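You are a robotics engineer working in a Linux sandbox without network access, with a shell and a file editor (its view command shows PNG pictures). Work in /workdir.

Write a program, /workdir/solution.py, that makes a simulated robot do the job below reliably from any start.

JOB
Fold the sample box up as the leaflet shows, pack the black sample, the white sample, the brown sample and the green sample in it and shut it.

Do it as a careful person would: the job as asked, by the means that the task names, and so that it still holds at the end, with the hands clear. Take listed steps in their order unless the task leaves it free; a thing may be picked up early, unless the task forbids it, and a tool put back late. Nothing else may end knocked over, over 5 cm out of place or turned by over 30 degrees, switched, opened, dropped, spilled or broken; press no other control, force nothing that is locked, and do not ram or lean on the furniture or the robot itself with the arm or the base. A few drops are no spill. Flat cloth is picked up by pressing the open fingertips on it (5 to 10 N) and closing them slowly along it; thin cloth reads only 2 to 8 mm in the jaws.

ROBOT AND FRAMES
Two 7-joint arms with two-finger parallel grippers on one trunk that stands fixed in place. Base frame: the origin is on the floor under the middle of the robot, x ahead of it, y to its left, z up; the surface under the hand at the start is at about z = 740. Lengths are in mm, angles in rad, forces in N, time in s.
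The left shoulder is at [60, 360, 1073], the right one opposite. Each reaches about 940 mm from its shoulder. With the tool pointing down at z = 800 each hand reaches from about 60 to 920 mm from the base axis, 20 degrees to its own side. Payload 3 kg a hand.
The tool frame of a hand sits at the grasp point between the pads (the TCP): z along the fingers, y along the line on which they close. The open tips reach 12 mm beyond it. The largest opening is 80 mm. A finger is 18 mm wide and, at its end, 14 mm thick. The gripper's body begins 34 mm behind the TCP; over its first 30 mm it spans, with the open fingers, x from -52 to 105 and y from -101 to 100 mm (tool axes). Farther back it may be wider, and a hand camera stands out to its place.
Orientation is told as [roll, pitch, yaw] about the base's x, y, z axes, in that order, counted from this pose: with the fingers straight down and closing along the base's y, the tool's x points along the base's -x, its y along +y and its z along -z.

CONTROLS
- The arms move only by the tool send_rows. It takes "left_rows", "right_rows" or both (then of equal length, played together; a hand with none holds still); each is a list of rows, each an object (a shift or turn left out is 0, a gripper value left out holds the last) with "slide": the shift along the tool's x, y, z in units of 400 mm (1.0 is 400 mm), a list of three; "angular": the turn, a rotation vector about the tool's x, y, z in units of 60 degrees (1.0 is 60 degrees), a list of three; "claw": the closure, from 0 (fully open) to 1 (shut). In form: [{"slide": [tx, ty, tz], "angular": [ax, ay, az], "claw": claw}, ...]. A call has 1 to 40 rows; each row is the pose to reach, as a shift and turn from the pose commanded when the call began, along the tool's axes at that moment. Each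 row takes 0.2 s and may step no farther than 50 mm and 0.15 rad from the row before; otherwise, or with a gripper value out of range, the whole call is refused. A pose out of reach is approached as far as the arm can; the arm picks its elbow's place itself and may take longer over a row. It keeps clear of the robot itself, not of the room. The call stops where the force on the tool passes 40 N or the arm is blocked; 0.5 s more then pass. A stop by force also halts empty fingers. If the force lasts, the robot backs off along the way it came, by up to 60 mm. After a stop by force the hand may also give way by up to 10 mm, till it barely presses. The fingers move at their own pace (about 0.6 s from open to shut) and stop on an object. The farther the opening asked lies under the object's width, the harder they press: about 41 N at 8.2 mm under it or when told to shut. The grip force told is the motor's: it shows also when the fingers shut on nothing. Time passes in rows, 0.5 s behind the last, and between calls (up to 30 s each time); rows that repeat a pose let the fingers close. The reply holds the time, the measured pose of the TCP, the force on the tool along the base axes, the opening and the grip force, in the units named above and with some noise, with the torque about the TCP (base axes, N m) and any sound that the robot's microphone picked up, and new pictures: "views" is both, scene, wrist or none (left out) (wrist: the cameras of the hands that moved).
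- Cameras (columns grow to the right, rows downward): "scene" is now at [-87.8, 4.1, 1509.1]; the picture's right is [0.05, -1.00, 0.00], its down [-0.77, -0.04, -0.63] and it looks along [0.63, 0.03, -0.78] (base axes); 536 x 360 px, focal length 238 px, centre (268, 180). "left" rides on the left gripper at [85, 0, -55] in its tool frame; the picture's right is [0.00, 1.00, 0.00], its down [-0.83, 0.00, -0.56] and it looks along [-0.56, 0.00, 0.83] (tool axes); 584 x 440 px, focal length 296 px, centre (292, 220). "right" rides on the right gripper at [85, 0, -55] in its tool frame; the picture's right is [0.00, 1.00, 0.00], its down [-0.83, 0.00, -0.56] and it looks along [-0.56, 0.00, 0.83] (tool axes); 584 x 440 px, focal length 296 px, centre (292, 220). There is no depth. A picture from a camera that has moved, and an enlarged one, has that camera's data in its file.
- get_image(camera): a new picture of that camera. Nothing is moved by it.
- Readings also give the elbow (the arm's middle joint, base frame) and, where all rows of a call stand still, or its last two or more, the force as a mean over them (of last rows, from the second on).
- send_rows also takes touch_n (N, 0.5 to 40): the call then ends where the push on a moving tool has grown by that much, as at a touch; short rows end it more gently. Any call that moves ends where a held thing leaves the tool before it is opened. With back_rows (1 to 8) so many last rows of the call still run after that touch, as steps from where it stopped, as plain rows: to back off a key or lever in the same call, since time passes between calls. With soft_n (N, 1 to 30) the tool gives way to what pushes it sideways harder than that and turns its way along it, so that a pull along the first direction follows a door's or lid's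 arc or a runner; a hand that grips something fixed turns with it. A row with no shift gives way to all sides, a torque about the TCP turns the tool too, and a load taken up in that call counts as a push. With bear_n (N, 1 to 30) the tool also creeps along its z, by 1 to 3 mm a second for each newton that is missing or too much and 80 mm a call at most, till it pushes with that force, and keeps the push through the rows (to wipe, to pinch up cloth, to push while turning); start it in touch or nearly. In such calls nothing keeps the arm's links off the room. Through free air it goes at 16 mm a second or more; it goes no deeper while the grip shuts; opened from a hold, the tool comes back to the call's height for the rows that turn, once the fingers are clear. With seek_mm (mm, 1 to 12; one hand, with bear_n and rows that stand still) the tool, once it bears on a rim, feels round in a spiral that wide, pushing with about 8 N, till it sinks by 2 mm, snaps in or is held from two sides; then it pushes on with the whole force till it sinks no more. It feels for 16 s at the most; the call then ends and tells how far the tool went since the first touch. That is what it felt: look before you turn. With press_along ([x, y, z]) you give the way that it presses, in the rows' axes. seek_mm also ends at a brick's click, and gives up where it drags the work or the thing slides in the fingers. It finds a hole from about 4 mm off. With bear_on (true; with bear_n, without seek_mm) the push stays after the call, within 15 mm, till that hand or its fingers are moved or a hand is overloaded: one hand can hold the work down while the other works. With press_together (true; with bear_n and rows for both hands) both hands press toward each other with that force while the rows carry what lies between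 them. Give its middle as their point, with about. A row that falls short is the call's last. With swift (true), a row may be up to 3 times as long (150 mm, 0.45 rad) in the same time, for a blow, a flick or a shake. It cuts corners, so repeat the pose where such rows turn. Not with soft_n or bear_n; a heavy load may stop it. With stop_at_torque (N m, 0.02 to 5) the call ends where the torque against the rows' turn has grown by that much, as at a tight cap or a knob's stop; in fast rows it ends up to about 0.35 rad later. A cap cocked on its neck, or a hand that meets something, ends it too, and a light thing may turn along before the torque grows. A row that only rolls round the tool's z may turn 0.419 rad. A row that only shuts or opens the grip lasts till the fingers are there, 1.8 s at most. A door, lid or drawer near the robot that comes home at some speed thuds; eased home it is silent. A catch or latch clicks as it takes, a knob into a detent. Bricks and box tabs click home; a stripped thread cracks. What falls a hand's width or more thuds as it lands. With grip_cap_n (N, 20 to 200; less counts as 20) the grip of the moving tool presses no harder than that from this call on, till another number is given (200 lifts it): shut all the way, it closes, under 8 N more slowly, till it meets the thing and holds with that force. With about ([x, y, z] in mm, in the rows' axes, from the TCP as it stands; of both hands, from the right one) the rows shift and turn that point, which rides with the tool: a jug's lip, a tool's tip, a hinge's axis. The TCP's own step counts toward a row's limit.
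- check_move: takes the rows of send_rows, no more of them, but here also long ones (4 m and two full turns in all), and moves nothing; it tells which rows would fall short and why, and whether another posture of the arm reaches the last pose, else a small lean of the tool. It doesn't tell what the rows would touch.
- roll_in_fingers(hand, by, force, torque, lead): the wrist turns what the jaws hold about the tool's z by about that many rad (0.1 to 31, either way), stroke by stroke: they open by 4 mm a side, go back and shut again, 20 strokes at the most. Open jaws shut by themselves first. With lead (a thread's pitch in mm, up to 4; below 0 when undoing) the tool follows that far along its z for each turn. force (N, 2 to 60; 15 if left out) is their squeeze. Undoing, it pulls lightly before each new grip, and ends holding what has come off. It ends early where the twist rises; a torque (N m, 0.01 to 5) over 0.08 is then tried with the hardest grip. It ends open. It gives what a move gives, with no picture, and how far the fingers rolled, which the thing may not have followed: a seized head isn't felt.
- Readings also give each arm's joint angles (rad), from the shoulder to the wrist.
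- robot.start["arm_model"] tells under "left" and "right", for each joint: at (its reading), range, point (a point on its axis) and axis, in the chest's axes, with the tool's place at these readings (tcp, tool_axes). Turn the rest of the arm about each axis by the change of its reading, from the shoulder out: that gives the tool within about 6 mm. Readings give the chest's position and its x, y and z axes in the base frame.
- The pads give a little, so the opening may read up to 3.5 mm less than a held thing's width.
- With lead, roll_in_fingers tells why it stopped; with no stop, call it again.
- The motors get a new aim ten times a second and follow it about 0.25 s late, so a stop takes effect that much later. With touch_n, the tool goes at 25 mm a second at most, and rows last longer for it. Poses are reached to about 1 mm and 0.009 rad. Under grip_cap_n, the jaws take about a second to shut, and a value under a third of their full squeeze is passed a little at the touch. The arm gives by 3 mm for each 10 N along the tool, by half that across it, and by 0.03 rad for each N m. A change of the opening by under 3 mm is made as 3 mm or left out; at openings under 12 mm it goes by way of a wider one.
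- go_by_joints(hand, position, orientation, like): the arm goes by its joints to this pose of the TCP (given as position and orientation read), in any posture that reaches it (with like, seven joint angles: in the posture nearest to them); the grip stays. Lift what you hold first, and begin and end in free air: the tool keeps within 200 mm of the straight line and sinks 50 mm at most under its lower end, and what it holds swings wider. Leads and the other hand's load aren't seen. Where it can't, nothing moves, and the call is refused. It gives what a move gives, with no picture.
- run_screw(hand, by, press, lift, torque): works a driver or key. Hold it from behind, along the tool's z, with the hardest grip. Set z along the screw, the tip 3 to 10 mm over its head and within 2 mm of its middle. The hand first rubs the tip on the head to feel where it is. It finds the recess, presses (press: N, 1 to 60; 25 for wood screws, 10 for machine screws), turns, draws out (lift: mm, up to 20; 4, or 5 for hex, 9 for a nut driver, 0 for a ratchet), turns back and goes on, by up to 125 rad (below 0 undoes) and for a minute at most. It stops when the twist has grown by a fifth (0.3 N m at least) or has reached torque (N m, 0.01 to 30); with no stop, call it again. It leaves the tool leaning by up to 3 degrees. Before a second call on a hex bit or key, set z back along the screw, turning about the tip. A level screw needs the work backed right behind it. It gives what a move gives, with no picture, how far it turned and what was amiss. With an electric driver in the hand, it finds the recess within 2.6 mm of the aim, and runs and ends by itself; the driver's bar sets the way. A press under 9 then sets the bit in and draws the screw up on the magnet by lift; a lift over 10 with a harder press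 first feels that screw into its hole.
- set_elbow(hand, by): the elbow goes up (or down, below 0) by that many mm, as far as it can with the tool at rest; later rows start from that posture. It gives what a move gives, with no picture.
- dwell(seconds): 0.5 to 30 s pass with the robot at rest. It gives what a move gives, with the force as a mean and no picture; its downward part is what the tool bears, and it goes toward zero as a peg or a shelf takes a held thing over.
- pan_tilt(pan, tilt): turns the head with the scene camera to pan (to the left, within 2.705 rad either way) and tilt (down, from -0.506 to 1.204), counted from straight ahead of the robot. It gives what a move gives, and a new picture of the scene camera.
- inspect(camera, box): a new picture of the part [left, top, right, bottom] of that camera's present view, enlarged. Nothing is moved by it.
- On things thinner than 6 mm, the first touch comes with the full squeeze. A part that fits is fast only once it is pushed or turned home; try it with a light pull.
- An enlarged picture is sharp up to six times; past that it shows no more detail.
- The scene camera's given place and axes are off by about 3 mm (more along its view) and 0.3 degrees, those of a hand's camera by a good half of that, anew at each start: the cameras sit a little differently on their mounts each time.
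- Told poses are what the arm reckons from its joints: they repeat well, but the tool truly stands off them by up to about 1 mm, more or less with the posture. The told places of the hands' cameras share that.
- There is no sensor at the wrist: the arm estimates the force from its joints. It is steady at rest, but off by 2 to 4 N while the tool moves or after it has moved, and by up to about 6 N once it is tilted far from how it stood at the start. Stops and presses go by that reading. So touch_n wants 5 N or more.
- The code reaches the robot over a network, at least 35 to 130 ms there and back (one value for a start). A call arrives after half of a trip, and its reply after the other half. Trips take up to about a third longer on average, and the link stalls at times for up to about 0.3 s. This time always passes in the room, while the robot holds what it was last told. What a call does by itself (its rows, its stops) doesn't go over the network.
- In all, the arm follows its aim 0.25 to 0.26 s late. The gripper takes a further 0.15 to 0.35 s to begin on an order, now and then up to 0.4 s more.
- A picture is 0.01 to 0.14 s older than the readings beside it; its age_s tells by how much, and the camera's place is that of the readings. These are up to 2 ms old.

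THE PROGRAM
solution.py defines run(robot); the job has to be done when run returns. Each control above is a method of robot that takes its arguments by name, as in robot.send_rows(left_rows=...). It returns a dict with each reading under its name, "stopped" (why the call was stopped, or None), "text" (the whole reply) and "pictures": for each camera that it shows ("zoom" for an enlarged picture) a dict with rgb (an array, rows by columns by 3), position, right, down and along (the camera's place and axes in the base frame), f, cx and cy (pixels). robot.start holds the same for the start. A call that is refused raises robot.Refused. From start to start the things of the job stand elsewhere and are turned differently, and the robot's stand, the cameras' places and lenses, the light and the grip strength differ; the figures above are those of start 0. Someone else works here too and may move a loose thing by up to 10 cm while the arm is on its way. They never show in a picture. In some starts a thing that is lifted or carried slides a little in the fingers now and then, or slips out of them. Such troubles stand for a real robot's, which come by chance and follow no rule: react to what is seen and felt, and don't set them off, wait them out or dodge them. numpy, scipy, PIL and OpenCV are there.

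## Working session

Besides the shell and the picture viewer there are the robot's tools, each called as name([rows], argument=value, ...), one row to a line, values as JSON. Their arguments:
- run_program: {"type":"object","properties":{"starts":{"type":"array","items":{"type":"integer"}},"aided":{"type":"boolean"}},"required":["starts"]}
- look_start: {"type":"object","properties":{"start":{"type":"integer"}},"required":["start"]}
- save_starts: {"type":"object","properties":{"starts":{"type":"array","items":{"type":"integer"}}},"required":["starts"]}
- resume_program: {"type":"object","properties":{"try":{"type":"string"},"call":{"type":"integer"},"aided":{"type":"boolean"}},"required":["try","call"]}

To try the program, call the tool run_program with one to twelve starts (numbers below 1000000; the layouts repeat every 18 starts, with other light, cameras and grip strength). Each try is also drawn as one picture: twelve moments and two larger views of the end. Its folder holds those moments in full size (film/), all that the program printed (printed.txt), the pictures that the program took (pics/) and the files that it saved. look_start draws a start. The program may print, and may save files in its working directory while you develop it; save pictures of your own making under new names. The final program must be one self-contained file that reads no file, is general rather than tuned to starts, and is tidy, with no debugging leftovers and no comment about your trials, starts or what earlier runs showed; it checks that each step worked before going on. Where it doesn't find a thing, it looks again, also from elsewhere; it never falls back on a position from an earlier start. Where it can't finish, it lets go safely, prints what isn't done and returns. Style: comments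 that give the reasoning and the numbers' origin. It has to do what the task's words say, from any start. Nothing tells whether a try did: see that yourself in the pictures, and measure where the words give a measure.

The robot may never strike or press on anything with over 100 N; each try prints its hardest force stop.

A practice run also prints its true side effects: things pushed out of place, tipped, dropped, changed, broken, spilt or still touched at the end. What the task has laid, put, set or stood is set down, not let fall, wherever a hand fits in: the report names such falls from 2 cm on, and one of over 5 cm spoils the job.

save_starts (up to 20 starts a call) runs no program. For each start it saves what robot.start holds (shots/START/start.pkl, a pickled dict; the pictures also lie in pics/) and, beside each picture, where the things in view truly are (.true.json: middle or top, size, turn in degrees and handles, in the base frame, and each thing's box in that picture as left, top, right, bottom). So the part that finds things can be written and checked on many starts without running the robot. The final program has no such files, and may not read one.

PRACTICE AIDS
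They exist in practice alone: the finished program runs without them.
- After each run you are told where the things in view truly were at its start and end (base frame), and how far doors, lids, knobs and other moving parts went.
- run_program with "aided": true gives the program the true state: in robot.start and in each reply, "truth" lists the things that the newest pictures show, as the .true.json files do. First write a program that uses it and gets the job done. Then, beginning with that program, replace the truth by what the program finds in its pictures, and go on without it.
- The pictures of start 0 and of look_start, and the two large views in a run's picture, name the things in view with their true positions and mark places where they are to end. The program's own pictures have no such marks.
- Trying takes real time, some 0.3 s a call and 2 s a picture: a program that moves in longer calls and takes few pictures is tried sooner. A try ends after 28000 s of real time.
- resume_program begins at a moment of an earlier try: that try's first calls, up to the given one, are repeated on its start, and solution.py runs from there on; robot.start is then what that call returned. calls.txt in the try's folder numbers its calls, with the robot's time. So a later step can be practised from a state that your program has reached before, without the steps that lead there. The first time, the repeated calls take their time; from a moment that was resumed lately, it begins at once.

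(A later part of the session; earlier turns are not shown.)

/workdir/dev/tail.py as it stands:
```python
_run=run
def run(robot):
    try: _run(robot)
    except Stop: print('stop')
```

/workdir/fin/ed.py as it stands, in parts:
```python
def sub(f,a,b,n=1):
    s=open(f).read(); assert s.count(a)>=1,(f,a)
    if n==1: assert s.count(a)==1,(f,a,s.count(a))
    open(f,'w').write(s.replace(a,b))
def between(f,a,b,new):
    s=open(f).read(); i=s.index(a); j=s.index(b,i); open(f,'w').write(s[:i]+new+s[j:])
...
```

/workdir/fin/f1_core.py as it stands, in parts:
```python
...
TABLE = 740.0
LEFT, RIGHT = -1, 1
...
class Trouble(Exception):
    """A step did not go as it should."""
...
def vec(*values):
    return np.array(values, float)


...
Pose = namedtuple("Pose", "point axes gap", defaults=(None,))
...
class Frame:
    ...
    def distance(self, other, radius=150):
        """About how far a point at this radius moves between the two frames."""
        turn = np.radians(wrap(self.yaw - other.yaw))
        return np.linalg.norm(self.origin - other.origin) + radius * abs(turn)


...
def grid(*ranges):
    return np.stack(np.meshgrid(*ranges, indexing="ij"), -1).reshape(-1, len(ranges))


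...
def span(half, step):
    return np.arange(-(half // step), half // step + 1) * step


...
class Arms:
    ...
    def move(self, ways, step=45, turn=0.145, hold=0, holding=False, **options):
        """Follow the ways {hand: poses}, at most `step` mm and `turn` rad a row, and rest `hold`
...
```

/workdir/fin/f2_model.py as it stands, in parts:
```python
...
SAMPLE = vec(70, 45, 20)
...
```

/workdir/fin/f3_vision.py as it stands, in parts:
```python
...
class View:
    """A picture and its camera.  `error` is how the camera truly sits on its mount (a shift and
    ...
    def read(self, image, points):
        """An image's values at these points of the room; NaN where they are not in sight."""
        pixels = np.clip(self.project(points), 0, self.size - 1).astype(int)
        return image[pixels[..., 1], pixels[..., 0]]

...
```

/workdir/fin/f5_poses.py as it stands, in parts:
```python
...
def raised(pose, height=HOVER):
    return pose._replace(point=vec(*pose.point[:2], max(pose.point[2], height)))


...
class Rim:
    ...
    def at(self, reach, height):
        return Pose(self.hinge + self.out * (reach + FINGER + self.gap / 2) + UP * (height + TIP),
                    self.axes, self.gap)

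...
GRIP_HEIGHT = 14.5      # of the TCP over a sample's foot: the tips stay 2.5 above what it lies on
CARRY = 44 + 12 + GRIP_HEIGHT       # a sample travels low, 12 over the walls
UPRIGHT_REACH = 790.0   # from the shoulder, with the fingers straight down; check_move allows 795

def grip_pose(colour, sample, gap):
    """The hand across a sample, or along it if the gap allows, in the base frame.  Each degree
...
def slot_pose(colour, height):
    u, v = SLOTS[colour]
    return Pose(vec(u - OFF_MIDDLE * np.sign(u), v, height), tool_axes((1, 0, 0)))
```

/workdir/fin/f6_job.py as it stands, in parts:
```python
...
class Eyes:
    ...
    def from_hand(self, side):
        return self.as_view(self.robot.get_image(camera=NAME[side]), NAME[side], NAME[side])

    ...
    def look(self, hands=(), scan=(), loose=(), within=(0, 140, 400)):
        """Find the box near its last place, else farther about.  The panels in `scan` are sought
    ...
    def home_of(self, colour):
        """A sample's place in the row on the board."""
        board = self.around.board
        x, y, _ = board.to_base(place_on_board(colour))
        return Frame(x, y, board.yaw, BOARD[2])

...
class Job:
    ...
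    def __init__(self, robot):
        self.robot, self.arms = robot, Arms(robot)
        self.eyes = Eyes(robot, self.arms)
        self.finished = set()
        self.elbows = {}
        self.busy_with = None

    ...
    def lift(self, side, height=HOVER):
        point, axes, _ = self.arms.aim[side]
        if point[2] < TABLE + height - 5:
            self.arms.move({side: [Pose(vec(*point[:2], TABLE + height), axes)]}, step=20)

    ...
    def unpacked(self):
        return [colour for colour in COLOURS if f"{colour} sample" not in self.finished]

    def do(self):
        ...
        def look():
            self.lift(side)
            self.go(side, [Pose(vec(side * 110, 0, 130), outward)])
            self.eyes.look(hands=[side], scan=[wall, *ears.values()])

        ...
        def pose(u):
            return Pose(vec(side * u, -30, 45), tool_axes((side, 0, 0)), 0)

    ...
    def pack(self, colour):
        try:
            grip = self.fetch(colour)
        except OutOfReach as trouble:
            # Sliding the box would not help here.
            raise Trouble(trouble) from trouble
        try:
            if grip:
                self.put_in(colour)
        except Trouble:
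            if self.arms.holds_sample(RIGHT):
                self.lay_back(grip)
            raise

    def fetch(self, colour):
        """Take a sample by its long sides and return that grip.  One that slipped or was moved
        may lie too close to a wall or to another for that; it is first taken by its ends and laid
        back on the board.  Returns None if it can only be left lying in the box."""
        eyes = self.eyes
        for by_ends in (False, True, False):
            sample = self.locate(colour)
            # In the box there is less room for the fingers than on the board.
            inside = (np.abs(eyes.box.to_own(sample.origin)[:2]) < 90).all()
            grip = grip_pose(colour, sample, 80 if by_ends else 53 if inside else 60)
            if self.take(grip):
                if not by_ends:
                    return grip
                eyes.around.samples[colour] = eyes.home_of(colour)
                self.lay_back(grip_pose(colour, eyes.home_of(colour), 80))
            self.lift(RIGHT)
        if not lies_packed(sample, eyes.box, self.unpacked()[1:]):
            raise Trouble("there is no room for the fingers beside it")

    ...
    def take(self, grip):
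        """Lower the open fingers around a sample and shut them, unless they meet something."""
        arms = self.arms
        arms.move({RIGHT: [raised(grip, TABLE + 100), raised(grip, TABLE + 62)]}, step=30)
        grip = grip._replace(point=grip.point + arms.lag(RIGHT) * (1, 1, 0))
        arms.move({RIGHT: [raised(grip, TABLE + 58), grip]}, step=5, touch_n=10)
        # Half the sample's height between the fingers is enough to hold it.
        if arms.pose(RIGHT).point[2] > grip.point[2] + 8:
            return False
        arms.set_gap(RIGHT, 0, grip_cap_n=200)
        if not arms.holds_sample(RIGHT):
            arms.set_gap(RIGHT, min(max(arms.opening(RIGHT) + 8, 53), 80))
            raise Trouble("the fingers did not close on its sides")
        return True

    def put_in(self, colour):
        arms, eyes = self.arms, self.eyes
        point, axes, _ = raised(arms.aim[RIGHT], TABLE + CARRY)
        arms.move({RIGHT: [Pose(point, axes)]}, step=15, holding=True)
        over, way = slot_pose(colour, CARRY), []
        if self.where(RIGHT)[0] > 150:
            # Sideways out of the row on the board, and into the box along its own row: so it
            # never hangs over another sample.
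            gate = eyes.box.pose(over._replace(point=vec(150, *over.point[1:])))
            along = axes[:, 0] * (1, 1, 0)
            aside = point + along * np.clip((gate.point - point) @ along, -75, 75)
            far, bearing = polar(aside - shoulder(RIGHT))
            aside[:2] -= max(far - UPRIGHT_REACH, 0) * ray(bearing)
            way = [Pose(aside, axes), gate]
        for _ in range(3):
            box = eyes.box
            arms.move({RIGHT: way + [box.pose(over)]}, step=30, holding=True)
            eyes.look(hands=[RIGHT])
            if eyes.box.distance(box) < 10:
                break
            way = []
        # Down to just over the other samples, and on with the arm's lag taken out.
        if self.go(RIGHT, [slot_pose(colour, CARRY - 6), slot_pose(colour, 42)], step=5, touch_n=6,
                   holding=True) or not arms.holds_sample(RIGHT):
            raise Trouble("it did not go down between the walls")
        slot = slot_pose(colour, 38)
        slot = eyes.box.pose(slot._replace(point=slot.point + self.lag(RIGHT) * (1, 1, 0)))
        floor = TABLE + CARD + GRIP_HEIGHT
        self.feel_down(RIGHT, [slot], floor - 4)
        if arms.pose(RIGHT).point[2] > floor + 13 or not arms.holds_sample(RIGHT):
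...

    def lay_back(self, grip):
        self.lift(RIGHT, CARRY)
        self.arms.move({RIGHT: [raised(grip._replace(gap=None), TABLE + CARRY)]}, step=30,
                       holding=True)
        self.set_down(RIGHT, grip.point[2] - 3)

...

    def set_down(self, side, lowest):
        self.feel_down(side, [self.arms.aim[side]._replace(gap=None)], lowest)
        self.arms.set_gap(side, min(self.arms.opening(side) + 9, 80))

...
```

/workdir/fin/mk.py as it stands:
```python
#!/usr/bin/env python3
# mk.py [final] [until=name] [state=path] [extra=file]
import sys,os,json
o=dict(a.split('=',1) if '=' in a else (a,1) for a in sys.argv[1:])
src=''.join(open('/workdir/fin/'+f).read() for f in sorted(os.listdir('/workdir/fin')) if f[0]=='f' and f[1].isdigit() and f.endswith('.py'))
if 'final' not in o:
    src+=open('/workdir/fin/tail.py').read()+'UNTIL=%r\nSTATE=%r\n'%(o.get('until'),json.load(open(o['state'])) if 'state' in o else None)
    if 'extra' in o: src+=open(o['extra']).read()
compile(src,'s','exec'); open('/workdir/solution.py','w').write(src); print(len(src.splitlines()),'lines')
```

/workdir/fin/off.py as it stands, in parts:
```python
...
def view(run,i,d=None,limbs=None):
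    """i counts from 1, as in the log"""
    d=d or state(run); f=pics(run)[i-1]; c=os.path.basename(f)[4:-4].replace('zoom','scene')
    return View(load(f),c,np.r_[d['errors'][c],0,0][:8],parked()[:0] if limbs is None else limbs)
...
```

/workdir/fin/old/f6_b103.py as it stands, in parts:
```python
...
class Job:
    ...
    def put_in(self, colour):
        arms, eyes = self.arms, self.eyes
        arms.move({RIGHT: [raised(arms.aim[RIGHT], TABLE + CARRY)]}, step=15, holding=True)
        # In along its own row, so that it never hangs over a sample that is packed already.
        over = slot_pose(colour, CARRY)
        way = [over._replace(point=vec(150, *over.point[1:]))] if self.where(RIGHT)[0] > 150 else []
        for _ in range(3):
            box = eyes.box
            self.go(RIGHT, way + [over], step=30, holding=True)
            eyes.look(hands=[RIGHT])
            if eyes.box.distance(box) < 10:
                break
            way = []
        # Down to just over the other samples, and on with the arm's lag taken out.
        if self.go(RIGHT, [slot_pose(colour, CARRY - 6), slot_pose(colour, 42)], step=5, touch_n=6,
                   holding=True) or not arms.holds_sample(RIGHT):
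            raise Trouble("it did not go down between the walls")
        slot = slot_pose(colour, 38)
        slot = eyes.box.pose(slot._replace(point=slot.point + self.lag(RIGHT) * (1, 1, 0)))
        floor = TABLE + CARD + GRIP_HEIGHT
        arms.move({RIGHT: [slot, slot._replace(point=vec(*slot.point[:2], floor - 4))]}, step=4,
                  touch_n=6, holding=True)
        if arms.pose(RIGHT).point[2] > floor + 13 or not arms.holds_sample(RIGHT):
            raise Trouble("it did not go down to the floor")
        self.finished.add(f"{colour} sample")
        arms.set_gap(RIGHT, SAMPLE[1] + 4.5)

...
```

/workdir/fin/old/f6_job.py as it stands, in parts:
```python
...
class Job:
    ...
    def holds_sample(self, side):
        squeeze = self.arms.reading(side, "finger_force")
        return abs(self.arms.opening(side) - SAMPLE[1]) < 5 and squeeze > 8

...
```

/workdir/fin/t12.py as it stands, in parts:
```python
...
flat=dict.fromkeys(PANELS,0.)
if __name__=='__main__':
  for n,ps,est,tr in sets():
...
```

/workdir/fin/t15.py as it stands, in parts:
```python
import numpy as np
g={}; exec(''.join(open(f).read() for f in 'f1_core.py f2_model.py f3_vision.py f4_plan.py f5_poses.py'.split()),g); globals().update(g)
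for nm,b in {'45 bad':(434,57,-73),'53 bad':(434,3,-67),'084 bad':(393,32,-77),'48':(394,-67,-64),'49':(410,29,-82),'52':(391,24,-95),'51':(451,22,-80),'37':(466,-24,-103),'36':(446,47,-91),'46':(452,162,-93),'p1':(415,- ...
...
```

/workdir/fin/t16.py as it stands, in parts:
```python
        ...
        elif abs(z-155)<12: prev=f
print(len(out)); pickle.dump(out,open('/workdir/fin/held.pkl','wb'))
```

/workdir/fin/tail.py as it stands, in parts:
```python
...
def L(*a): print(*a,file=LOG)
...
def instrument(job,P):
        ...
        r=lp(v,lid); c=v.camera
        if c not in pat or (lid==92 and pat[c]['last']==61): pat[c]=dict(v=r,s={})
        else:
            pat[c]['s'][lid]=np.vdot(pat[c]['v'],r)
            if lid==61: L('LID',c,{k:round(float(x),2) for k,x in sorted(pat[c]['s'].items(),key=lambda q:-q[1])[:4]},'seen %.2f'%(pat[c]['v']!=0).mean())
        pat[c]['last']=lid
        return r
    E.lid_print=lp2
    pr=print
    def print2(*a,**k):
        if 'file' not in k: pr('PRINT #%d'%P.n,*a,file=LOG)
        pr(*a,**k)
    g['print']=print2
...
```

View /workdir/pics/held.png

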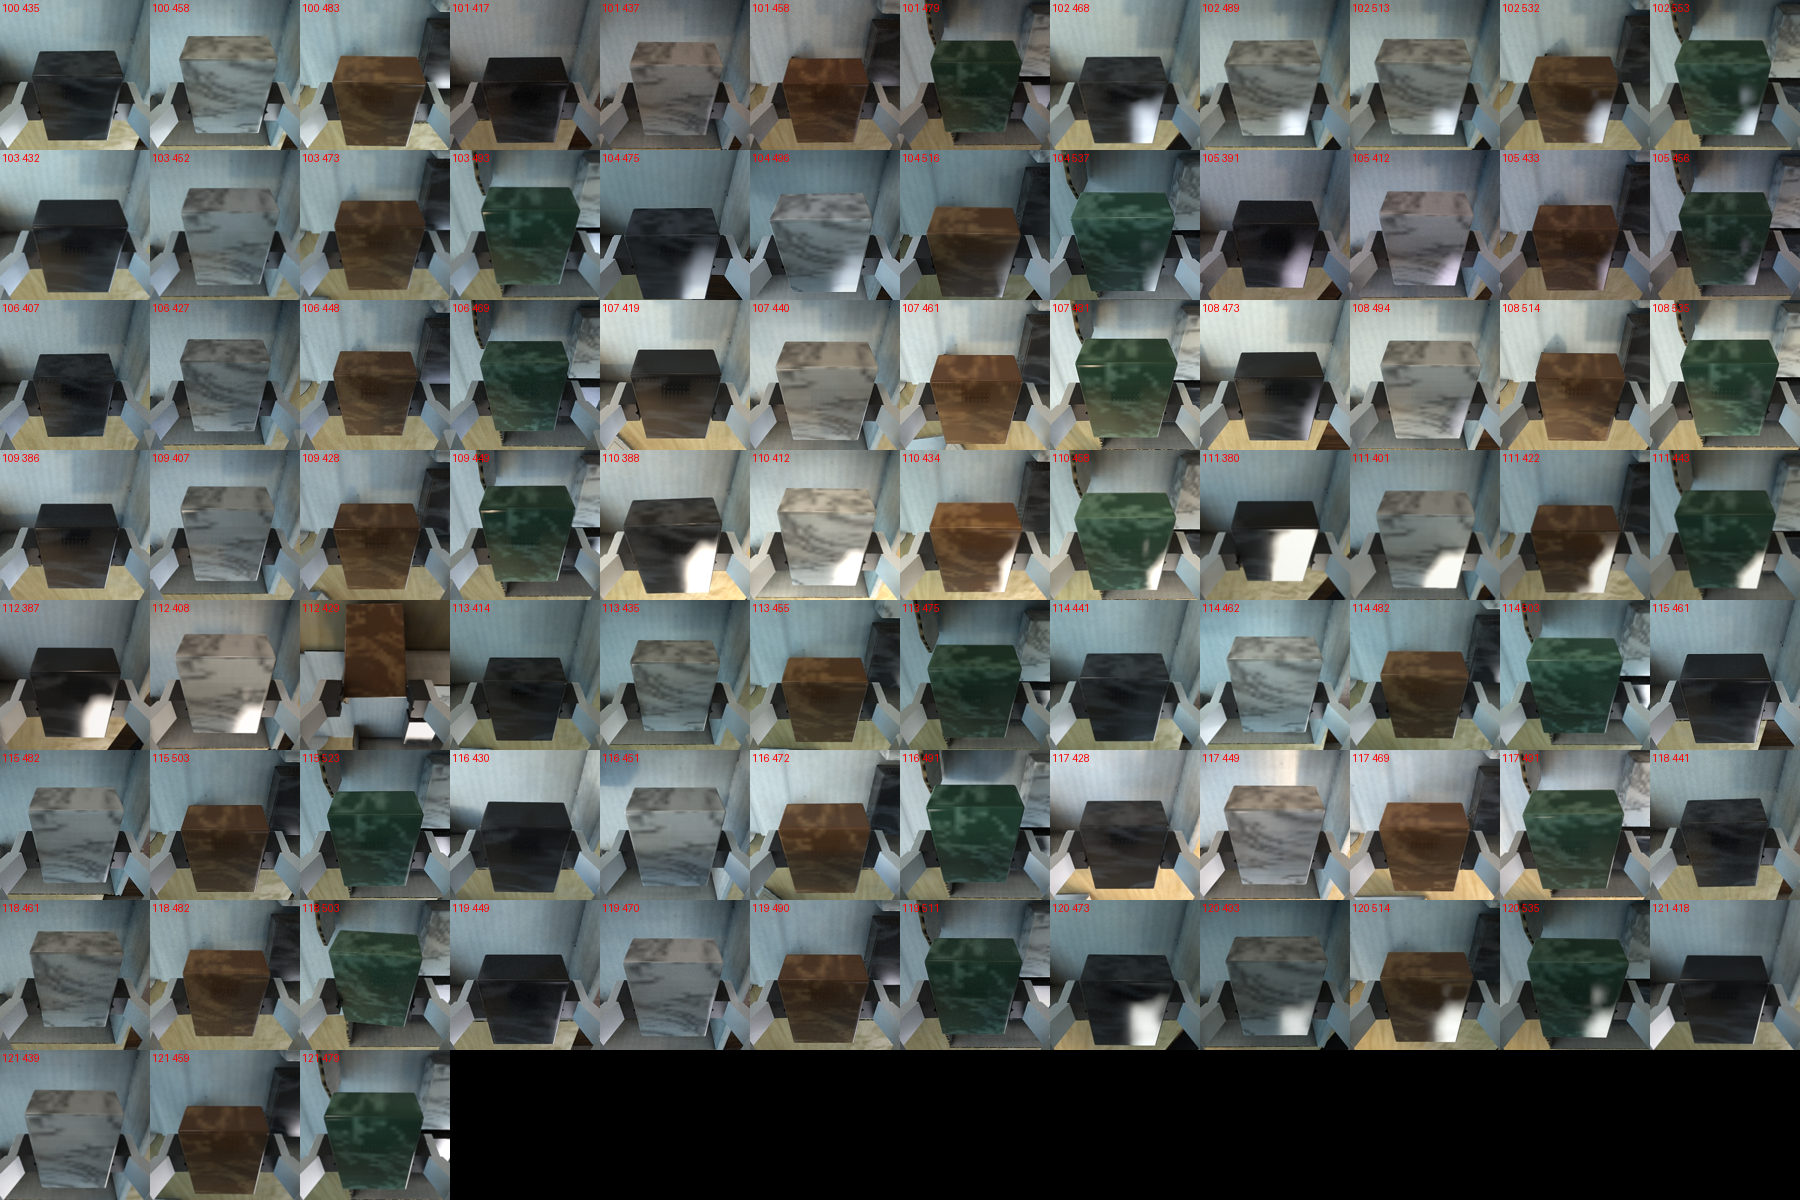

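```bash
cd /workdir; cat > fin/t17.py <<'E'
import glob,json,pickle,re,sys
from PIL import Image
exec(''.join(open('/workdir/fin/'+f).read() for f in ('f1_core.py','f2_model.py','f3_vision.py')))
def load(f):
    j=json.load(open(f)); j['rgb']=np.array(Image.open(f.replace('.json','.png')).convert('RGB'))
    v=View(j,'right',np.zeros(8),np.zeros((0,4)))
    cam=np.column_stack([(0,1,0),(-.829,0,-.559),(-.559,0,.829)])
    axes=v.axes@cam.T
    return v,Pose(v.position-axes@vec(85,0,-55),axes)
def parts(view,hand,width=3.0):
    half=SAMPLE/2
    shifts=grid(span(14,1),span(2,2),np.arange(-2,14,1.5))
    along=np.linspace(-0.8,0.8,16)[:,None]
    steps=[]
    for middle,run,out in (((1,0,1),(0,1,0),(0.7,0,0.7)),((1,1,0),(0,0,1),(0,1,0)),((1,-1,0),(0,0,1),(0,-1,0)),((-1,0,-1),(0,1,0),(-0.7,0,-0.7))):
        rim=(middle+along*run)*half
        apart=vec(*out)*width*np.resize((1,.4,.7,.2),len(rim))[:,None]
        i,o=(view.read(view.logs,hand.point+(shifts[:,None]+rim+s*apart)@hand.axes.T) for s in(-1,1))
        steps.append(np.abs(np.nan_to_num(np.clip(i-o,-.3,.3)).mean(1)/.3).max(1))
    steps=np.array(steps); sc=np.mean(np.sqrt(steps),0)**2; k=sc.argmax()
    return sc[k],steps[:,k],shifts[k],steps.min(0).max()
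if __name__=='__main__':
    o=pickle.load(open('/workdir/fin/held.pkl','rb')); R=[]
    for a,b in o:
        R.append((*parts(*load(b)),b[14:]))
    R.sort(key=lambda r:r[0])
    for r in R[:22]: print('%.2f'%r[0],np.round(r[1],2),r[2],'%.2f'%r[3],r[4])
    print('median',np.median([r[0] for r in R]),np.median([r[2] for r in R],0), np.percentile([r[2] for r in R],[2,98],axis=0))
    for n in (429,438,444): print('hang',parts(*load('/workdir/runs/107_start112/pics/%d_right.json'%n)))
    H={b for a,b in o}; N=[]
    for f in glob.glob('/workdir/runs/10[57]_start1?[0-5]/pics/*_right.json'):
        if f not in H and '107_start112' not in f: r=parts(*load(f)); N.append((r[0],r[3],f[14:]))
    N.sort(reverse=True); print(len(N),np.percentile([n[:2] for n in N],[50,90,99,100],axis=0),N[:3])
E
python3 fin/t17.py
```

```text
0.51 [0.45 0.41 0.51 0.71] [6. 2. 4.] 0.41 107_start112/pics/429_right.json
0.52 [0.35 0.82 0.69 0.31] [ 4. -2.  1.] 0.38 105_start104/pics/496_right.json
0.60 [1.   0.99 0.43 0.2 ] [-11.    0.    5.5] 0.30 105_start104/pics/475_right.json
0.70 [1.   1.   0.57 0.34] [-8.   2.   5.5] 0.36 107_start120/pics/473_right.json
0.71 [0.91 0.28 1.   0.77] [4.  2.  5.5] 0.43 105_start103/pics/452_right.json
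0.71 [0.74 0.47 0.87 0.79] [4.  0.  5.5] 0.56 107_start110/pics/412_right.json
0.73 [0.79 0.73 0.84 0.56] [6. 2. 4.] 0.61 101_start73/pics/435_right.json
0.73 [0.94 0.51 1.   0.56] [3.  0.  2.5] 0.51 101_start72/pics/486_right.json
0.74 [1.   1.   1.   0.19] [-7.  0.  7.] 0.32 107_start111/pics/380_right.json
0.74 [1.   0.66 0.96 0.42] [-5.  0.  4.] 0.50 107_start120/pics/514_right.json
0.74 [0.81 0.5  0.97 0.73] [1.  0.  5.5] 0.52 105_start105/pics/412_right.json
0.75 [1.   0.65 1.   0.43] [5. 0. 4.] 0.43 107_start116/pics/451_right.json
0.76 [0.94 0.33 0.94 0.93] [2. 0. 4.] 0.53 101_start66/pics/477_right.json
0.76 [0.76 0.67 0.98 0.65] [5. 0. 4.] 0.65 107_start119/pics/470_right.json
0.76 [1.   0.98 0.8  0.37] [-12.    0.    8.5] 0.41 101_start76/pics/489_right.json
0.77 [0.86 0.82 0.83 0.58] [5.  0.  8.5] 0.60 107_start118/pics/503_right.json
0.77 [0.78 1.   0.95 0.43] [-5.  0.  4.] 0.43 108_start120/pics/439_right.json
0.77 [0.74 0.77 0.99 0.62] [2. 0. 4.] 0.62 104_start75/pics/474_right.json
0.78 [1.   1.   0.67 0.51] [3.  0.  2.5] 0.54 101_start70/pics/483_right.json
0.78 [1.   0.96 0.73 0.49] [-10.    0.    5.5] 0.60 105_start102/pics/468_right.json
0.79 [1.   0.81 0.65 0.71] [4. 0. 1.] 0.67 105_start104/pics/537_right.json
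0.79 [0.92 1.   1.   0.35] [5. 0. 4.] 0.52 101_start68/pics/441_right.json
median 0.85804456 [-2.   0.   5.5] [[-12.16  -2.     1.  ]
 [  6.16   2.    10.  ]]
hang (np.float32(0.5148152), array([0.453809  , 0.41121018, 0.50979847, 0.7074713 ], dtype=float32), array([6., 2., 4.]), np.float32(0.41121018))
hang (np.float32(0.4245626), array([0.23302628, 0.5248636 , 0.46409976, 0.51536226], dtype=float32), array([-14.,  -2.,  10.]), np.float32(0.3370272))
hang (np.float32(0.48323238), array([0.54424584, 0.3467208 , 0.368812  , 0.71696454], dtype=float32), array([ 5., -2.,  7.]), np.float32(0.3467208))
311 [[0.32793131 0.15342136]
 [0.52345794 0.33655056]
 [0.83536859 0.67769831]
 [0.96278417 0.86385566]] [(np.float32(0.9627842), np.float32(0.86385566), '105_start105/pics/436_right.json'), (np.float32(0.94992757), np.float32(0.8196139), '107_start110/pics/437_right.json'), (np.float32(0.89108247), np.float32(0.7284984), '107_start110/pics/461_right.json')]
```

```bash
cd /workdir; cat > fin/t18.py <<'E'
exec(open('/workdir/fin/t17.py').read().split("def parts")[0])
E4=(((1,0,1),(0,1,0),(0.7,0,0.7)),((1,1,0),(0,0,1),(0,1,0)),((1,-1,0),(0,0,1),(0,-1,0)),((-1,0,-1),(0,1,0),(-0.7,0,-0.7)))
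def parts(view,hand,width,agg,cap):
    half=SAMPLE/2
    shifts=grid(span(14,1),span(2,1),np.arange(0,11,1.))
    along=np.linspace(-0.8,0.8,12)[:,None]
    steps=[]
    for middle,run,out in E4:
        rim=(middle+along*run)*half
        i,o=(view.read(view.logs,hand.point+(shifts[:,None]+rim+s*width*vec(*out))@hand.axes.T) for s in(-1,1))
        steps.append(np.abs(agg(np.nan_to_num(np.clip(i-o,-cap,cap)),1)/cap).max(1))
    steps=np.array(steps)
    return [(np.mean(np.sqrt(steps),0)**2).max(),(np.mean(np.sqrt(steps[:3]),0)**2).max(),steps[:3].min(0).max(),steps.mean(0).max()]
o=pickle.load(open('/workdir/fin/held.pkl','rb'))
pos=[load(b) for a,b in o if '107_start112/pics/429' not in b]
hang=[load('/workdir/runs/107_start112/pics/%d_right.json'%n) for n in (429,438,444)]
neg=[load(f) for f in sorted(glob.glob('/workdir/runs/107_start11[3-6]/pics/*_right.json')) if f not in {b for a,b in o}][::2]
from multiprocessing import Pool
def job(a):
    P,H,N=(np.array([parts(*x,*a) for x in s]) for s in (pos,hang,neg))
    return '%s %s %s\n pos min %s p3 %s\n hang %s neg p90 %s max %s'%(a[0],a[1].__name__,a[2],P.min(0).round(2),np.percentile(P,3,axis=0).round(2),H.max(0).round(2),np.percentile(N,90,axis=0).round(2),N.max(0).round(2))
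with Pool(4) as p:
    for r in p.map(job,[(w,a,c) for w in (0.7,1.3) for a in (np.mean,np.median) for c in (0.15,0.3)]): print(r)
E
time python3 fin/t18.py
```

```text
0.7 mean 0.15
 pos min [0.72 0.78 0.57 0.74] p3 [0.8  0.85 0.64 0.83]
 hang [0.57 0.49 0.41 0.58] neg p90 [0.5  0.57 0.45 0.55] max [0.6  0.64 0.49 0.62]
0.7 mean 0.3
 pos min [0.53 0.62 0.35 0.54] p3 [0.71 0.75 0.5  0.75]
 hang [0.37 0.27 0.22 0.41] neg p90 [0.38 0.43 0.28 0.45] max [0.42 0.54 0.39 0.48]
0.7 median 0.15
 pos min [0.76 0.89 0.7  0.81] p3 [0.92 1.   0.99 0.93]
 hang [0.66 0.57 0.47 0.68] neg p90 [0.61 0.67 0.5  0.65] max [0.77 0.79 0.56 0.82]
0.7 median 0.3
 pos min [0.52 0.67 0.35 0.54] p3 [0.79 0.8  0.51 0.82]
 hang [0.39 0.28 0.23 0.44] neg p90 [0.38 0.47 0.25 0.49] max [0.51 0.55 0.29 0.56]
1.3 mean 0.15
 pos min [0.75 0.86 0.72 0.77] p3 [0.85 0.91 0.75 0.87]
 hang [0.73 0.68 0.63 0.73] neg p90 [0.64 0.7  0.57 0.67] max [0.79 0.83 0.79 0.79]
1.3 mean 0.3
 pos min [0.63 0.73 0.5  0.65] p3 [0.78 0.81 0.58 0.81]
 hang [0.53 0.42 0.37 0.54] neg p90 [0.5  0.57 0.43 0.53] max [0.61 0.69 0.56 0.64]
1.3 median 0.15
 pos min [0.8  0.99 0.96 0.83] p3 [0.97 1.   1.   0.97]
 hang [0.89 0.86 0.73 0.9 ] neg p90 [0.83 0.93 0.85 0.84] max [0.95 1.   1.   0.95]
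1.3 median 0.3
 pos min [0.66 0.76 0.51 0.7 ] p3 [0.83 0.86 0.63 0.85]
 hang [0.58 0.48 0.37 0.62] neg p90 [0.53 0.68 0.42 0.61] max [0.81 0.92 0.87 0.83]
real	0m13.609s
user	0m21.669s
sys	0m1.835s
```

```bash
cd /workdir/fin; python3 - <<'E'
import sys; sys.path.insert(0,'/workdir/fin')
from ed import *
s=open(V).read()
s=s.rstrip('\n')+'''


def sits_in_fingers(view, hand):
    """Whether a held sample still faces the hand's camera with one end: that face's bottom and
    sides then show as sharp steps.  White stone against white card makes a step of a tenth, and
    the background seldom has all three edges by chance."""
    middles = grid(span(14, 1), span(2, 1), np.arange(11))
    along, steps = np.linspace(-0.8, 0.8, 12)[:, None], []
    for middle, run, out in (((1, 0, 1), (0, 1, 0), (0.5, 0, 0.5)),
                             ((1, 1, 0), (0, 0, 1), (0, 0.7, 0)),
                             ((1, -1, 0), (0, 0, 1), (0, -0.7, 0))):
        edge = middles[:, None] + (middle + along * run) * SAMPLE / 2
        inside, outside = (view.read(view.logs, hand.point + (edge + s * vec(*out)) @ hand.axes.T)
                           for s in (-1, 1))
        steps.append(np.abs(np.median(np.nan_to_num(inside - outside), 1)).max(1))
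    return np.min(steps, 0).max() > 0.09
'''
open(V,'w').write(s)
sub(J,'''            if self.arms.holds_sample(RIGHT):
                self.lay_back(grip)
            raise
''','''            if self.arms.holds_sample(RIGHT):
                # So high that it clears the walls even if it hangs by one end.
                self.lay_back(grip, CARRY - GRIP_HEIGHT + SAMPLE[0])
            raise
''')
sub(J,"self.lay_back(grip_pose(colour, eyes.home_of(colour), 80))","self.lay_back(grip_pose(colour, eyes.home_of(colour), 80), CARRY)")
sub(J,"arms.move({RIGHT: [raised(grip, TABLE + 58), grip]}, step=5, touch_n=10)","arms.move({RIGHT: [raised(grip, TABLE + 58), grip]}, step=GENTLY, touch_n=10)")
sub(J,"        over, way = slot_pose(colour, CARRY), []\n","        over = slot_pose(colour, CARRY)\n")
sub(J,'''            way = [Pose(aside, axes), gate]
        for _ in range(3):
            box = eyes.box
            arms.move({RIGHT: way + [box.pose(over)]}, step=30, holding=True)
            eyes.look(hands=[RIGHT])
            if eyes.box.distance(box) < 10:
                break
            way = []
''','''            self.carry_sample(colour, [Pose(aside, axes), gate])
        for _ in range(3):
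            box = eyes.box
            self.carry_sample(colour, [box.pose(over)])
            eyes.look(hands=[RIGHT])
            if eyes.box.distance(box) < 10:
                break
''')
between(J,"    def lay_back(self, grip):","    def set_down(",'''    def carry_sample(self, colour, way):
        """One that has slid and hangs down would shove the box along unfelt, so it is looked at.
        Its outline may just be too faint, so it is taken anew for that only once."""
        self.arms.move({RIGHT: way}, step=30, holding=True)
        if colour not in self.retaken and not sits_in_fingers(self.eyes.from_hand(RIGHT),
                                                              self.arms.pose(RIGHT)):
            self.retaken.add(colour)
            raise Trouble("it has slid in the fingers")

    def lay_back(self, grip, height):
        self.lift(RIGHT, height)
        self.arms.move({RIGHT: [raised(grip._replace(gap=None), TABLE + height)]}, step=30,
                       holding=True)
        self.set_down(RIGHT, grip.point[2] - 3)

    def feel_down(self, side, way, lowest):
        """Lower a sample from the end of this way until it rests."""
        point, axes, _ = way[-1]
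        self.arms.move({side: way + [Pose(vec(*point[:2], lowest), axes)]}, step=GENTLY, touch_n=6,
                       holding=True)

''')
sub(J,"        self.finished = set()\n        self.elbows = {}","        self.finished, self.retaken = set(), set()\n        self.elbows = {}")
sub(P if False else O,"UPRIGHT_REACH = 790.0","GENTLY = 2.0            # mm a row toward stone or board: a stop comes a third of a second late\nUPRIGHT_REACH = 790.0")
E
cat ed.py; sed -n '/def lay_back/,/def shut_step/p' f6_job.py; ls /workdir/runs/108_start120/state*; ls xs
```

```text
def sub(f,a,b,n=1):
    s=open(f).read(); assert s.count(a)>=1,(f,a)
    if n==1: assert s.count(a)==1,(f,a,s.count(a))
    open(f,'w').write(s.replace(a,b))
def between(f,a,b,new):
    s=open(f).read(); i=s.index(a); j=s.index(b,i); open(f,'w').write(s[:i]+new+s[j:])
C,M,V,P,O,J='f1_core.py f2_model.py f3_vision.py f4_plan.py f5_poses.py f6_job.py'.split()
    def lay_back(self, grip, height):
        self.lift(RIGHT, height)
        self.arms.move({RIGHT: [raised(grip._replace(gap=None), TABLE + height)]}, step=30,
                       holding=True)
        self.set_down(RIGHT, grip.point[2] - 3)

    def feel_down(self, side, way, lowest):
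        """Lower a sample from the end of this way until it rests."""
        point, axes, _ = way[-1]
        self.arms.move({side: way + [Pose(vec(*point[:2], lowest), axes)]}, step=GENTLY, touch_n=6,
                       holding=True)

    def set_down(self, side, lowest):
        self.feel_down(side, [self.arms.aim[side]._replace(gap=None)], lowest)
        self.arms.set_gap(side, min(self.arms.opening(side) + 9, 80))

    # ----------------------------------------------------------------- shutting

    def shut_step(self):
/workdir/runs/108_start120/state_123.json
/workdir/runs/108_start120/state_154.json
/workdir/runs/108_start120/state_185.json
/workdir/runs/108_start120/state_25.json
/workdir/runs/108_start120/state_269.json
/workdir/runs/108_start120/state_302.json
/workdir/runs/108_start120/state_337.json
/workdir/runs/108_start120/state_383.json
/workdir/runs/108_start120/state_402.json
/workdir/runs/108_start120/state_422.json
/workdir/runs/108_start120/state_442.json
/workdir/runs/108_start120/state_461.json
/workdir/runs/108_start120/state_57.json
/workdir/runs/108_start120/state_76.json
_e.py
desc_base.py
hover.py
letgo.py
lidbusy.py
lidchk.py
reach.py
repair.py
retry.py
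spike.py
trace.py
wipe.py
x1.py
x2.py
```

```bash
cd /workdir/fin; python3 - <<'E'
s=open('tail.py').read()
s=s.replace("    pr=print\n","""    sf=g['sits_in_fingers']
    def sf2(view,hand):
        r=sf(view,hand); d={}
        exec(SEAT_SRC,g,d); L(' SEAT #%d p%d'%(P.n,P.np),r,'%.2f'%d['sits_in_fingers'](view,hand)); return r
    g['sits_in_fingers']=sf2
    pr=print
""")
open('tail.py','w').write(s)
s=open('mk.py').read()
s=s.replace("    if 'extra' in o:","    v=open('/workdir/fin/f3_vision.py').read(); src+='SEAT_SRC=%r\\n'%v[v.index('def sits_in_fingers'):].replace(' > 0.09','')\n    if 'extra' in o:")
open('mk.py','w').write(s)
E
cat > xs/hang.py <<'E'
def CUSTOM(job,P):
    take=job.take; offs={'black':-36,'white':40,'brown':22}
    def take2(grip):
        c=job.unpacked()[0]; d=offs.pop(c,0)
        L('TAKE',c,d)
        take(grip._replace(point=grip.point+d*grip.axes[:,0]))
        return True
    job.take=take2
    job.do()
E
./mk.py state=/workdir/runs/108_start120/state_383.json extra=xs/hang.py
```

```text
2204 lines
```

resume_program(try="108_start120", call=383, aided=true)

```text
start 120: the program ran to its end; ended at 669 s after 26 calls; force stops 0; side effects: none; picture: runs/109_start120/film.png
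truly, at the start (base frame, mm): sample box middle [401.0, -12.0, 741.0], turned -84.0 degrees; sample middle [394.0, -269.0, 762.0], turned -78.0 degrees; sample box inside top [403.0, -11.0, 743.0], turned -84.0 degrees; sample middle [471.0, -257.0, 762.0], turned -85.0 degrees; sample middle [548.0, -245.0, 762.0], turned -83.0 degrees; sample middle [625.0, -233.0, 762.0], turned -76.0 degrees; sample board middle [510.0, -251.0, 746.0], turned -81.0 degrees; sample box left side middle [389.0, 111.0, 741.0], turned to 0.0 degrees (shut 90.0, open 0.0); sample box back wall middle [504.0, -1.0, 741.0], turned to -0.0 degrees (shut 90.0, open 0.0); sample box left back ear middle [491.0, 121.0, 741.0], turned to 0.0 degrees (shut 90.0, open 0.0); sample box front wall middle [298.0, -22.0, 741.0], turned to -0.0 degrees (shut 90.0, open 0.0); sample box left front ear middle [284.0, 101.0, 741.0], turned to 0.0 degrees (shut 90.0, open 0.0); sample box right side middle [413.0, -134.0, 741.0], turned to 0.0 degrees (shut 90.0, open 0.0); sample box wall top middle [273.0, -24.0, 741.0], turned to -0.0 degrees (shut 90.0, open 0.0); sample box right front ear middle [308.0, -144.0, 741.0], turned to 0.0 degrees (shut 90.0, open 0.0); sample box inner wall middle [249.0, -27.0, 741.0], turned to -0.0 degrees (shut 90.0, open 0.0)
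truly, at the end (base frame, mm): sample box middle [416.0, -50.0, 742.0], turned -80.0 degrees; sample middle [394.0, -269.0, 762.0], turned -78.0 degrees; sample box inside top [418.0, -50.0, 743.0], turned -80.0 degrees; sample middle [471.0, -257.0, 762.0], turned -85.0 degrees; sample middle [548.0, -245.0, 762.0], turned -83.0 degrees; sample middle [625.0, -233.0, 762.0], turned -76.0 degrees; sample board middle [510.0, -251.0, 746.0], turned -81.0 degrees; box leaflet middle [750.0, 383.0, 873.0], turned -95.0 degrees; drop cloth middle [779.0, -539.0, 765.0], its own corners [[858.0, -636.0, 747.0], [811.0, -542.0, 741.0], [860.0, -462.0, 780.0], [696.0, -536.0, 743.0]], 16% lying open; sample box right side middle [435.0, -153.0, 763.0], turned to 82.1 degrees (shut 90.0, open 0.0)
truly, parts that move: sample box left side turns from 90 (shut) to 0 (open) degrees: 0 at the start, 0 to 144.1 on the way, 85.9 at the end; sample box back wall turns from 90 (shut) to 0 (open) degrees: -0 at the start, -0.1 to -0 on the way, -0 at the end; sample box left back ear turns from 90 (shut) to 0 (open) degrees: 0 at the start, -22.8 to 146.3 on the way, 85.5 at the end; sample box front wall turns from 90 (shut) to 0 (open) degrees: -0 at the start, -0 to 0.2 on the way, 0.2 at the end; sample box left front ear turns from 90 (shut) to 0 (open) degrees: 0 at the start, -22.8 to 150 on the way, 88.1 at the end; sample box right side turns from 90 (shut) to 0 (open) degrees: 0 at the start, 0 to 143.4 on the way, 82.1 at the end; sample box wall top turns from 90 (shut) to 0 (open) degrees: -0 at the start, -0.3 to -0 on the way, -0.3 at the end; sample box right front ear turns from 90 (shut) to 0 (open) degrees: 0 at the start, -21 to 153.9 on the way, 88.7 at the end
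Trouble with the black sample: the box is not to be seen in the shape that it should have
Trouble with the black sample: the box is not to be seen in the shape that it should have
Trouble with the black sample: the box is not to be seen in the shape that it should have
Trouble with the black sample: the box is not to be seen in the shape that it should have
Trouble with the black sample: the box is not to be seen in the shape that it should have
```

```bash
cd /workdir/fin; ./mk.py extra=xs/hang.py
```

```text
2204 lines
```

run_program(starts=[120,112], aided=true)

```text
start 120: the program ran to its end; ended at 1044 s after 599 calls; force stops 1, the hardest at 52 N; side effects: none; picture: runs/110_start120/film.png
truly, at the start (base frame, mm): sample box middle [401.0, -12.0, 741.0], turned -84.0 degrees; sample middle [394.0, -269.0, 762.0], turned -78.0 degrees; sample box inside top [403.0, -11.0, 743.0], turned -84.0 degrees; sample middle [471.0, -257.0, 762.0], turned -85.0 degrees; sample middle [548.0, -245.0, 762.0], turned -83.0 degrees; sample middle [625.0, -233.0, 762.0], turned -76.0 degrees; sample board middle [510.0, -251.0, 746.0], turned -81.0 degrees; sample box left side middle [389.0, 111.0, 741.0], turned to 0.0 degrees (shut 90.0, open 0.0); sample box back wall middle [504.0, -1.0, 741.0], turned to -0.0 degrees (shut 90.0, open 0.0); sample box left back ear middle [491.0, 121.0, 741.0], turned to 0.0 degrees (shut 90.0, open 0.0); sample box front wall middle [298.0, -22.0, 741.0], turned to -0.0 degrees (shut 90.0, open 0.0); sample box left front ear middle [284.0, 101.0, 741.0], turned to 0.0 degrees (shut 90.0, open 0.0); sample box right side middle [413.0, -134.0, 741.0], turned to 0.0 degrees (shut 90.0,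 open 0.0); sample box wall top middle [273.0, -24.0, 741.0], turned to -0.0 degrees (shut 90.0, open 0.0); sample box right front ear middle [308.0, -144.0, 741.0], turned to 0.0 degrees (shut 90.0, open 0.0); sample box inner wall middle [249.0, -27.0, 741.0], turned to -0.0 degrees (shut 90.0, open 0.0)
truly, at the end (base frame, mm): sample box inside top [423.0, -78.0, 743.0], turned -80.0 degrees; sample board middle [510.0, -251.0, 746.0], turned -81.0 degrees; box leaflet middle [750.0, 383.0, 873.0], turned -95.0 degrees; drop cloth middle [779.0, -539.0, 765.0], its own corners [[858.0, -636.0, 747.0], [811.0, -542.0, 741.0], [860.0, -462.0, 780.0], [696.0, -536.0, 743.0]], 16% lying open; sample box right side middle [440.0, -179.0, 763.0], turned to 89.4 degrees (shut 90.0, open 0.0); sample box right lid wing middle [441.0, -174.0, 764.0], turned to 87.4 degrees (shut 90.0, open 0.0)
truly, parts that move: sample box left side turns from 90 (shut) to 0 (open) degrees: 0 at the start, 0 to 142.5 on the way, 89.8 at the end; sample box back wall turns from 90 (shut) to 0 (open) degrees: -0 at the start, -1 to 90.6 on the way, 90.6 at the end; sample box left back ear turns from 90 (shut) to 0 (open) degrees: 0 at the start, -18.4 to 147.2 on the way, 90 at the end; sample box front wall turns from 90 (shut) to 0 (open) degrees: -0 at the start, -0 to 90.6 on the way, 89.4 at the end; sample box left front ear turns from 90 (shut) to 0 (open) degrees: 0 at the start, -18.4 to 153.8 on the way, 89.6 at the end; sample box right side turns from 90 (shut) to 0 (open) degrees: 0 at the start, 0 to 143.6 on the way, 89.4 at the end; sample box wall top turns from 90 (shut) to 0 (open) degrees: -0 at the start, -0 to 98.4 on the way, 79.3 at the end; sample box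 right front ear turns from 90 (shut) to 0 (open) degrees: 0 at the start, -21.4 to 151.3 on the way, 89.5 at the end
Trouble with the right side: a hand cannot reach its place
Trouble with the front wall: stopped in row 3 (left hand): the force on the tool passed its limit at 52 N (the readings are from after the stop); the commanded pose is now the measured one
Trouble with the black sample: it has slid in the fingers
Trouble with the white sample: it has slid in the fingers
Trouble with the brown sample: it has slid in the fingers
Trouble with the green sample: it has slid in the fingers

start 112: the program ran to its end; ended at 979 s after 536 calls; force stops 1, the hardest at 40 N; side effects: none; picture: runs/110_start112/film.png
truly, at the start (base frame, mm): sample box middle [528.0, 37.0, 741.0], turned -85.0 degrees; sample middle [778.0, -335.0, 762.0], turned 60.0 degrees; sample box inside top [530.0, 37.0, 743.0], turned -85.0 degrees; sample middle [712.0, -292.0, 762.0], turned 53.0 degrees; sample middle [647.0, -250.0, 762.0], turned 55.0 degrees; sample middle [581.0, -207.0, 762.0], turned 62.0 degrees; sample box back wall middle [631.0, 46.0, 741.0], turned to -0.0 degrees (shut 90.0, open 0.0); sample box left side middle [516.0, 159.0, 741.0], turned to 0.0 degrees (shut 90.0, open 0.0); sample box front wall middle [425.0, 27.0, 741.0], turned to -0.0 degrees (shut 90.0, open 0.0); sample box left back ear middle [619.0, 169.0, 741.0], turned to 0.0 degrees (shut 90.0, open 0.0); sample box wall top middle [401.0, 24.0, 741.0], turned to -0.0 degrees (shut 90.0, open 0.0); sample box right side middle [540.0, -86.0, 741.0], turned to 0.0 degrees (shut 90.0, open 0.0); sample box left front ear middle [412.0, 149.0, 741.0],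 turned to -0.0 degrees (shut 90.0, open 0.0); sample box inner wall middle [376.0, 22.0, 741.0], turned to 0.0 degrees (shut 90.0, open 0.0); sample box right back ear middle [642.0, -76.0, 741.0], turned to 0.0 degrees (shut 90.0, open 0.0); sample box right front ear middle [435.0, -96.0, 741.0], turned to -0.0 degrees (shut 90.0, open 0.0)
truly, at the end (base frame, mm): sample box inside top [429.0, -35.0, 743.0], turned -77.0 degrees; box leaflet middle [726.0, 421.0, 873.0], turned -86.0 degrees; sample board middle [679.0, -271.0, 746.0], turned 57.0 degrees
truly, parts that move: sample box back wall turns from 90 (shut) to 0 (open) degrees: -0 at the start, -0.9 to 90.6 on the way, 90.6 at the end; sample box left side turns from 90 (shut) to 0 (open) degrees: 0 at the start, 0 to 144.3 on the way, 89.4 at the end; sample box front wall turns from 90 (shut) to 0 (open) degrees: -0 at the start, -0 to 90.7 on the way, 89.4 at the end; sample box left back ear turns from 90 (shut) to 0 (open) degrees: 0 at the start, -23.4 to 148.1 on the way, 90 at the end; sample box wall top turns from 90 (shut) to 0 (open) degrees: -0 at the start, -0 to 98.7 on the way, 79.9 at the end; sample box right side turns from 90 (shut) to 0 (open) degrees: 0 at the start, 0 to 142.1 on the way, 88.6 at the end; sample box left front ear turns from 90 (shut) to 0 (open) degrees: -0 at the start, -23.5 to 148.8 on the way, 89.5 at the end; sample box inner wall turns from 90 (shut) to 0 (open) degrees: 0 at the start, -0.1 to 110.2 on the way, 99 at the end
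Trouble with the black sample: it has slid in the fingers
Trouble with the white sample: it has slid in the fingers
Trouble with the brown sample: it has slid in the fingers
Trouble with the green sample: it has slid in the fingers
Trouble with the green sample: stopped in row 16 (right hand): the force on the tool passed its limit at 40 N (the readings are from after the stop); the commanded pose is now the measured one
```

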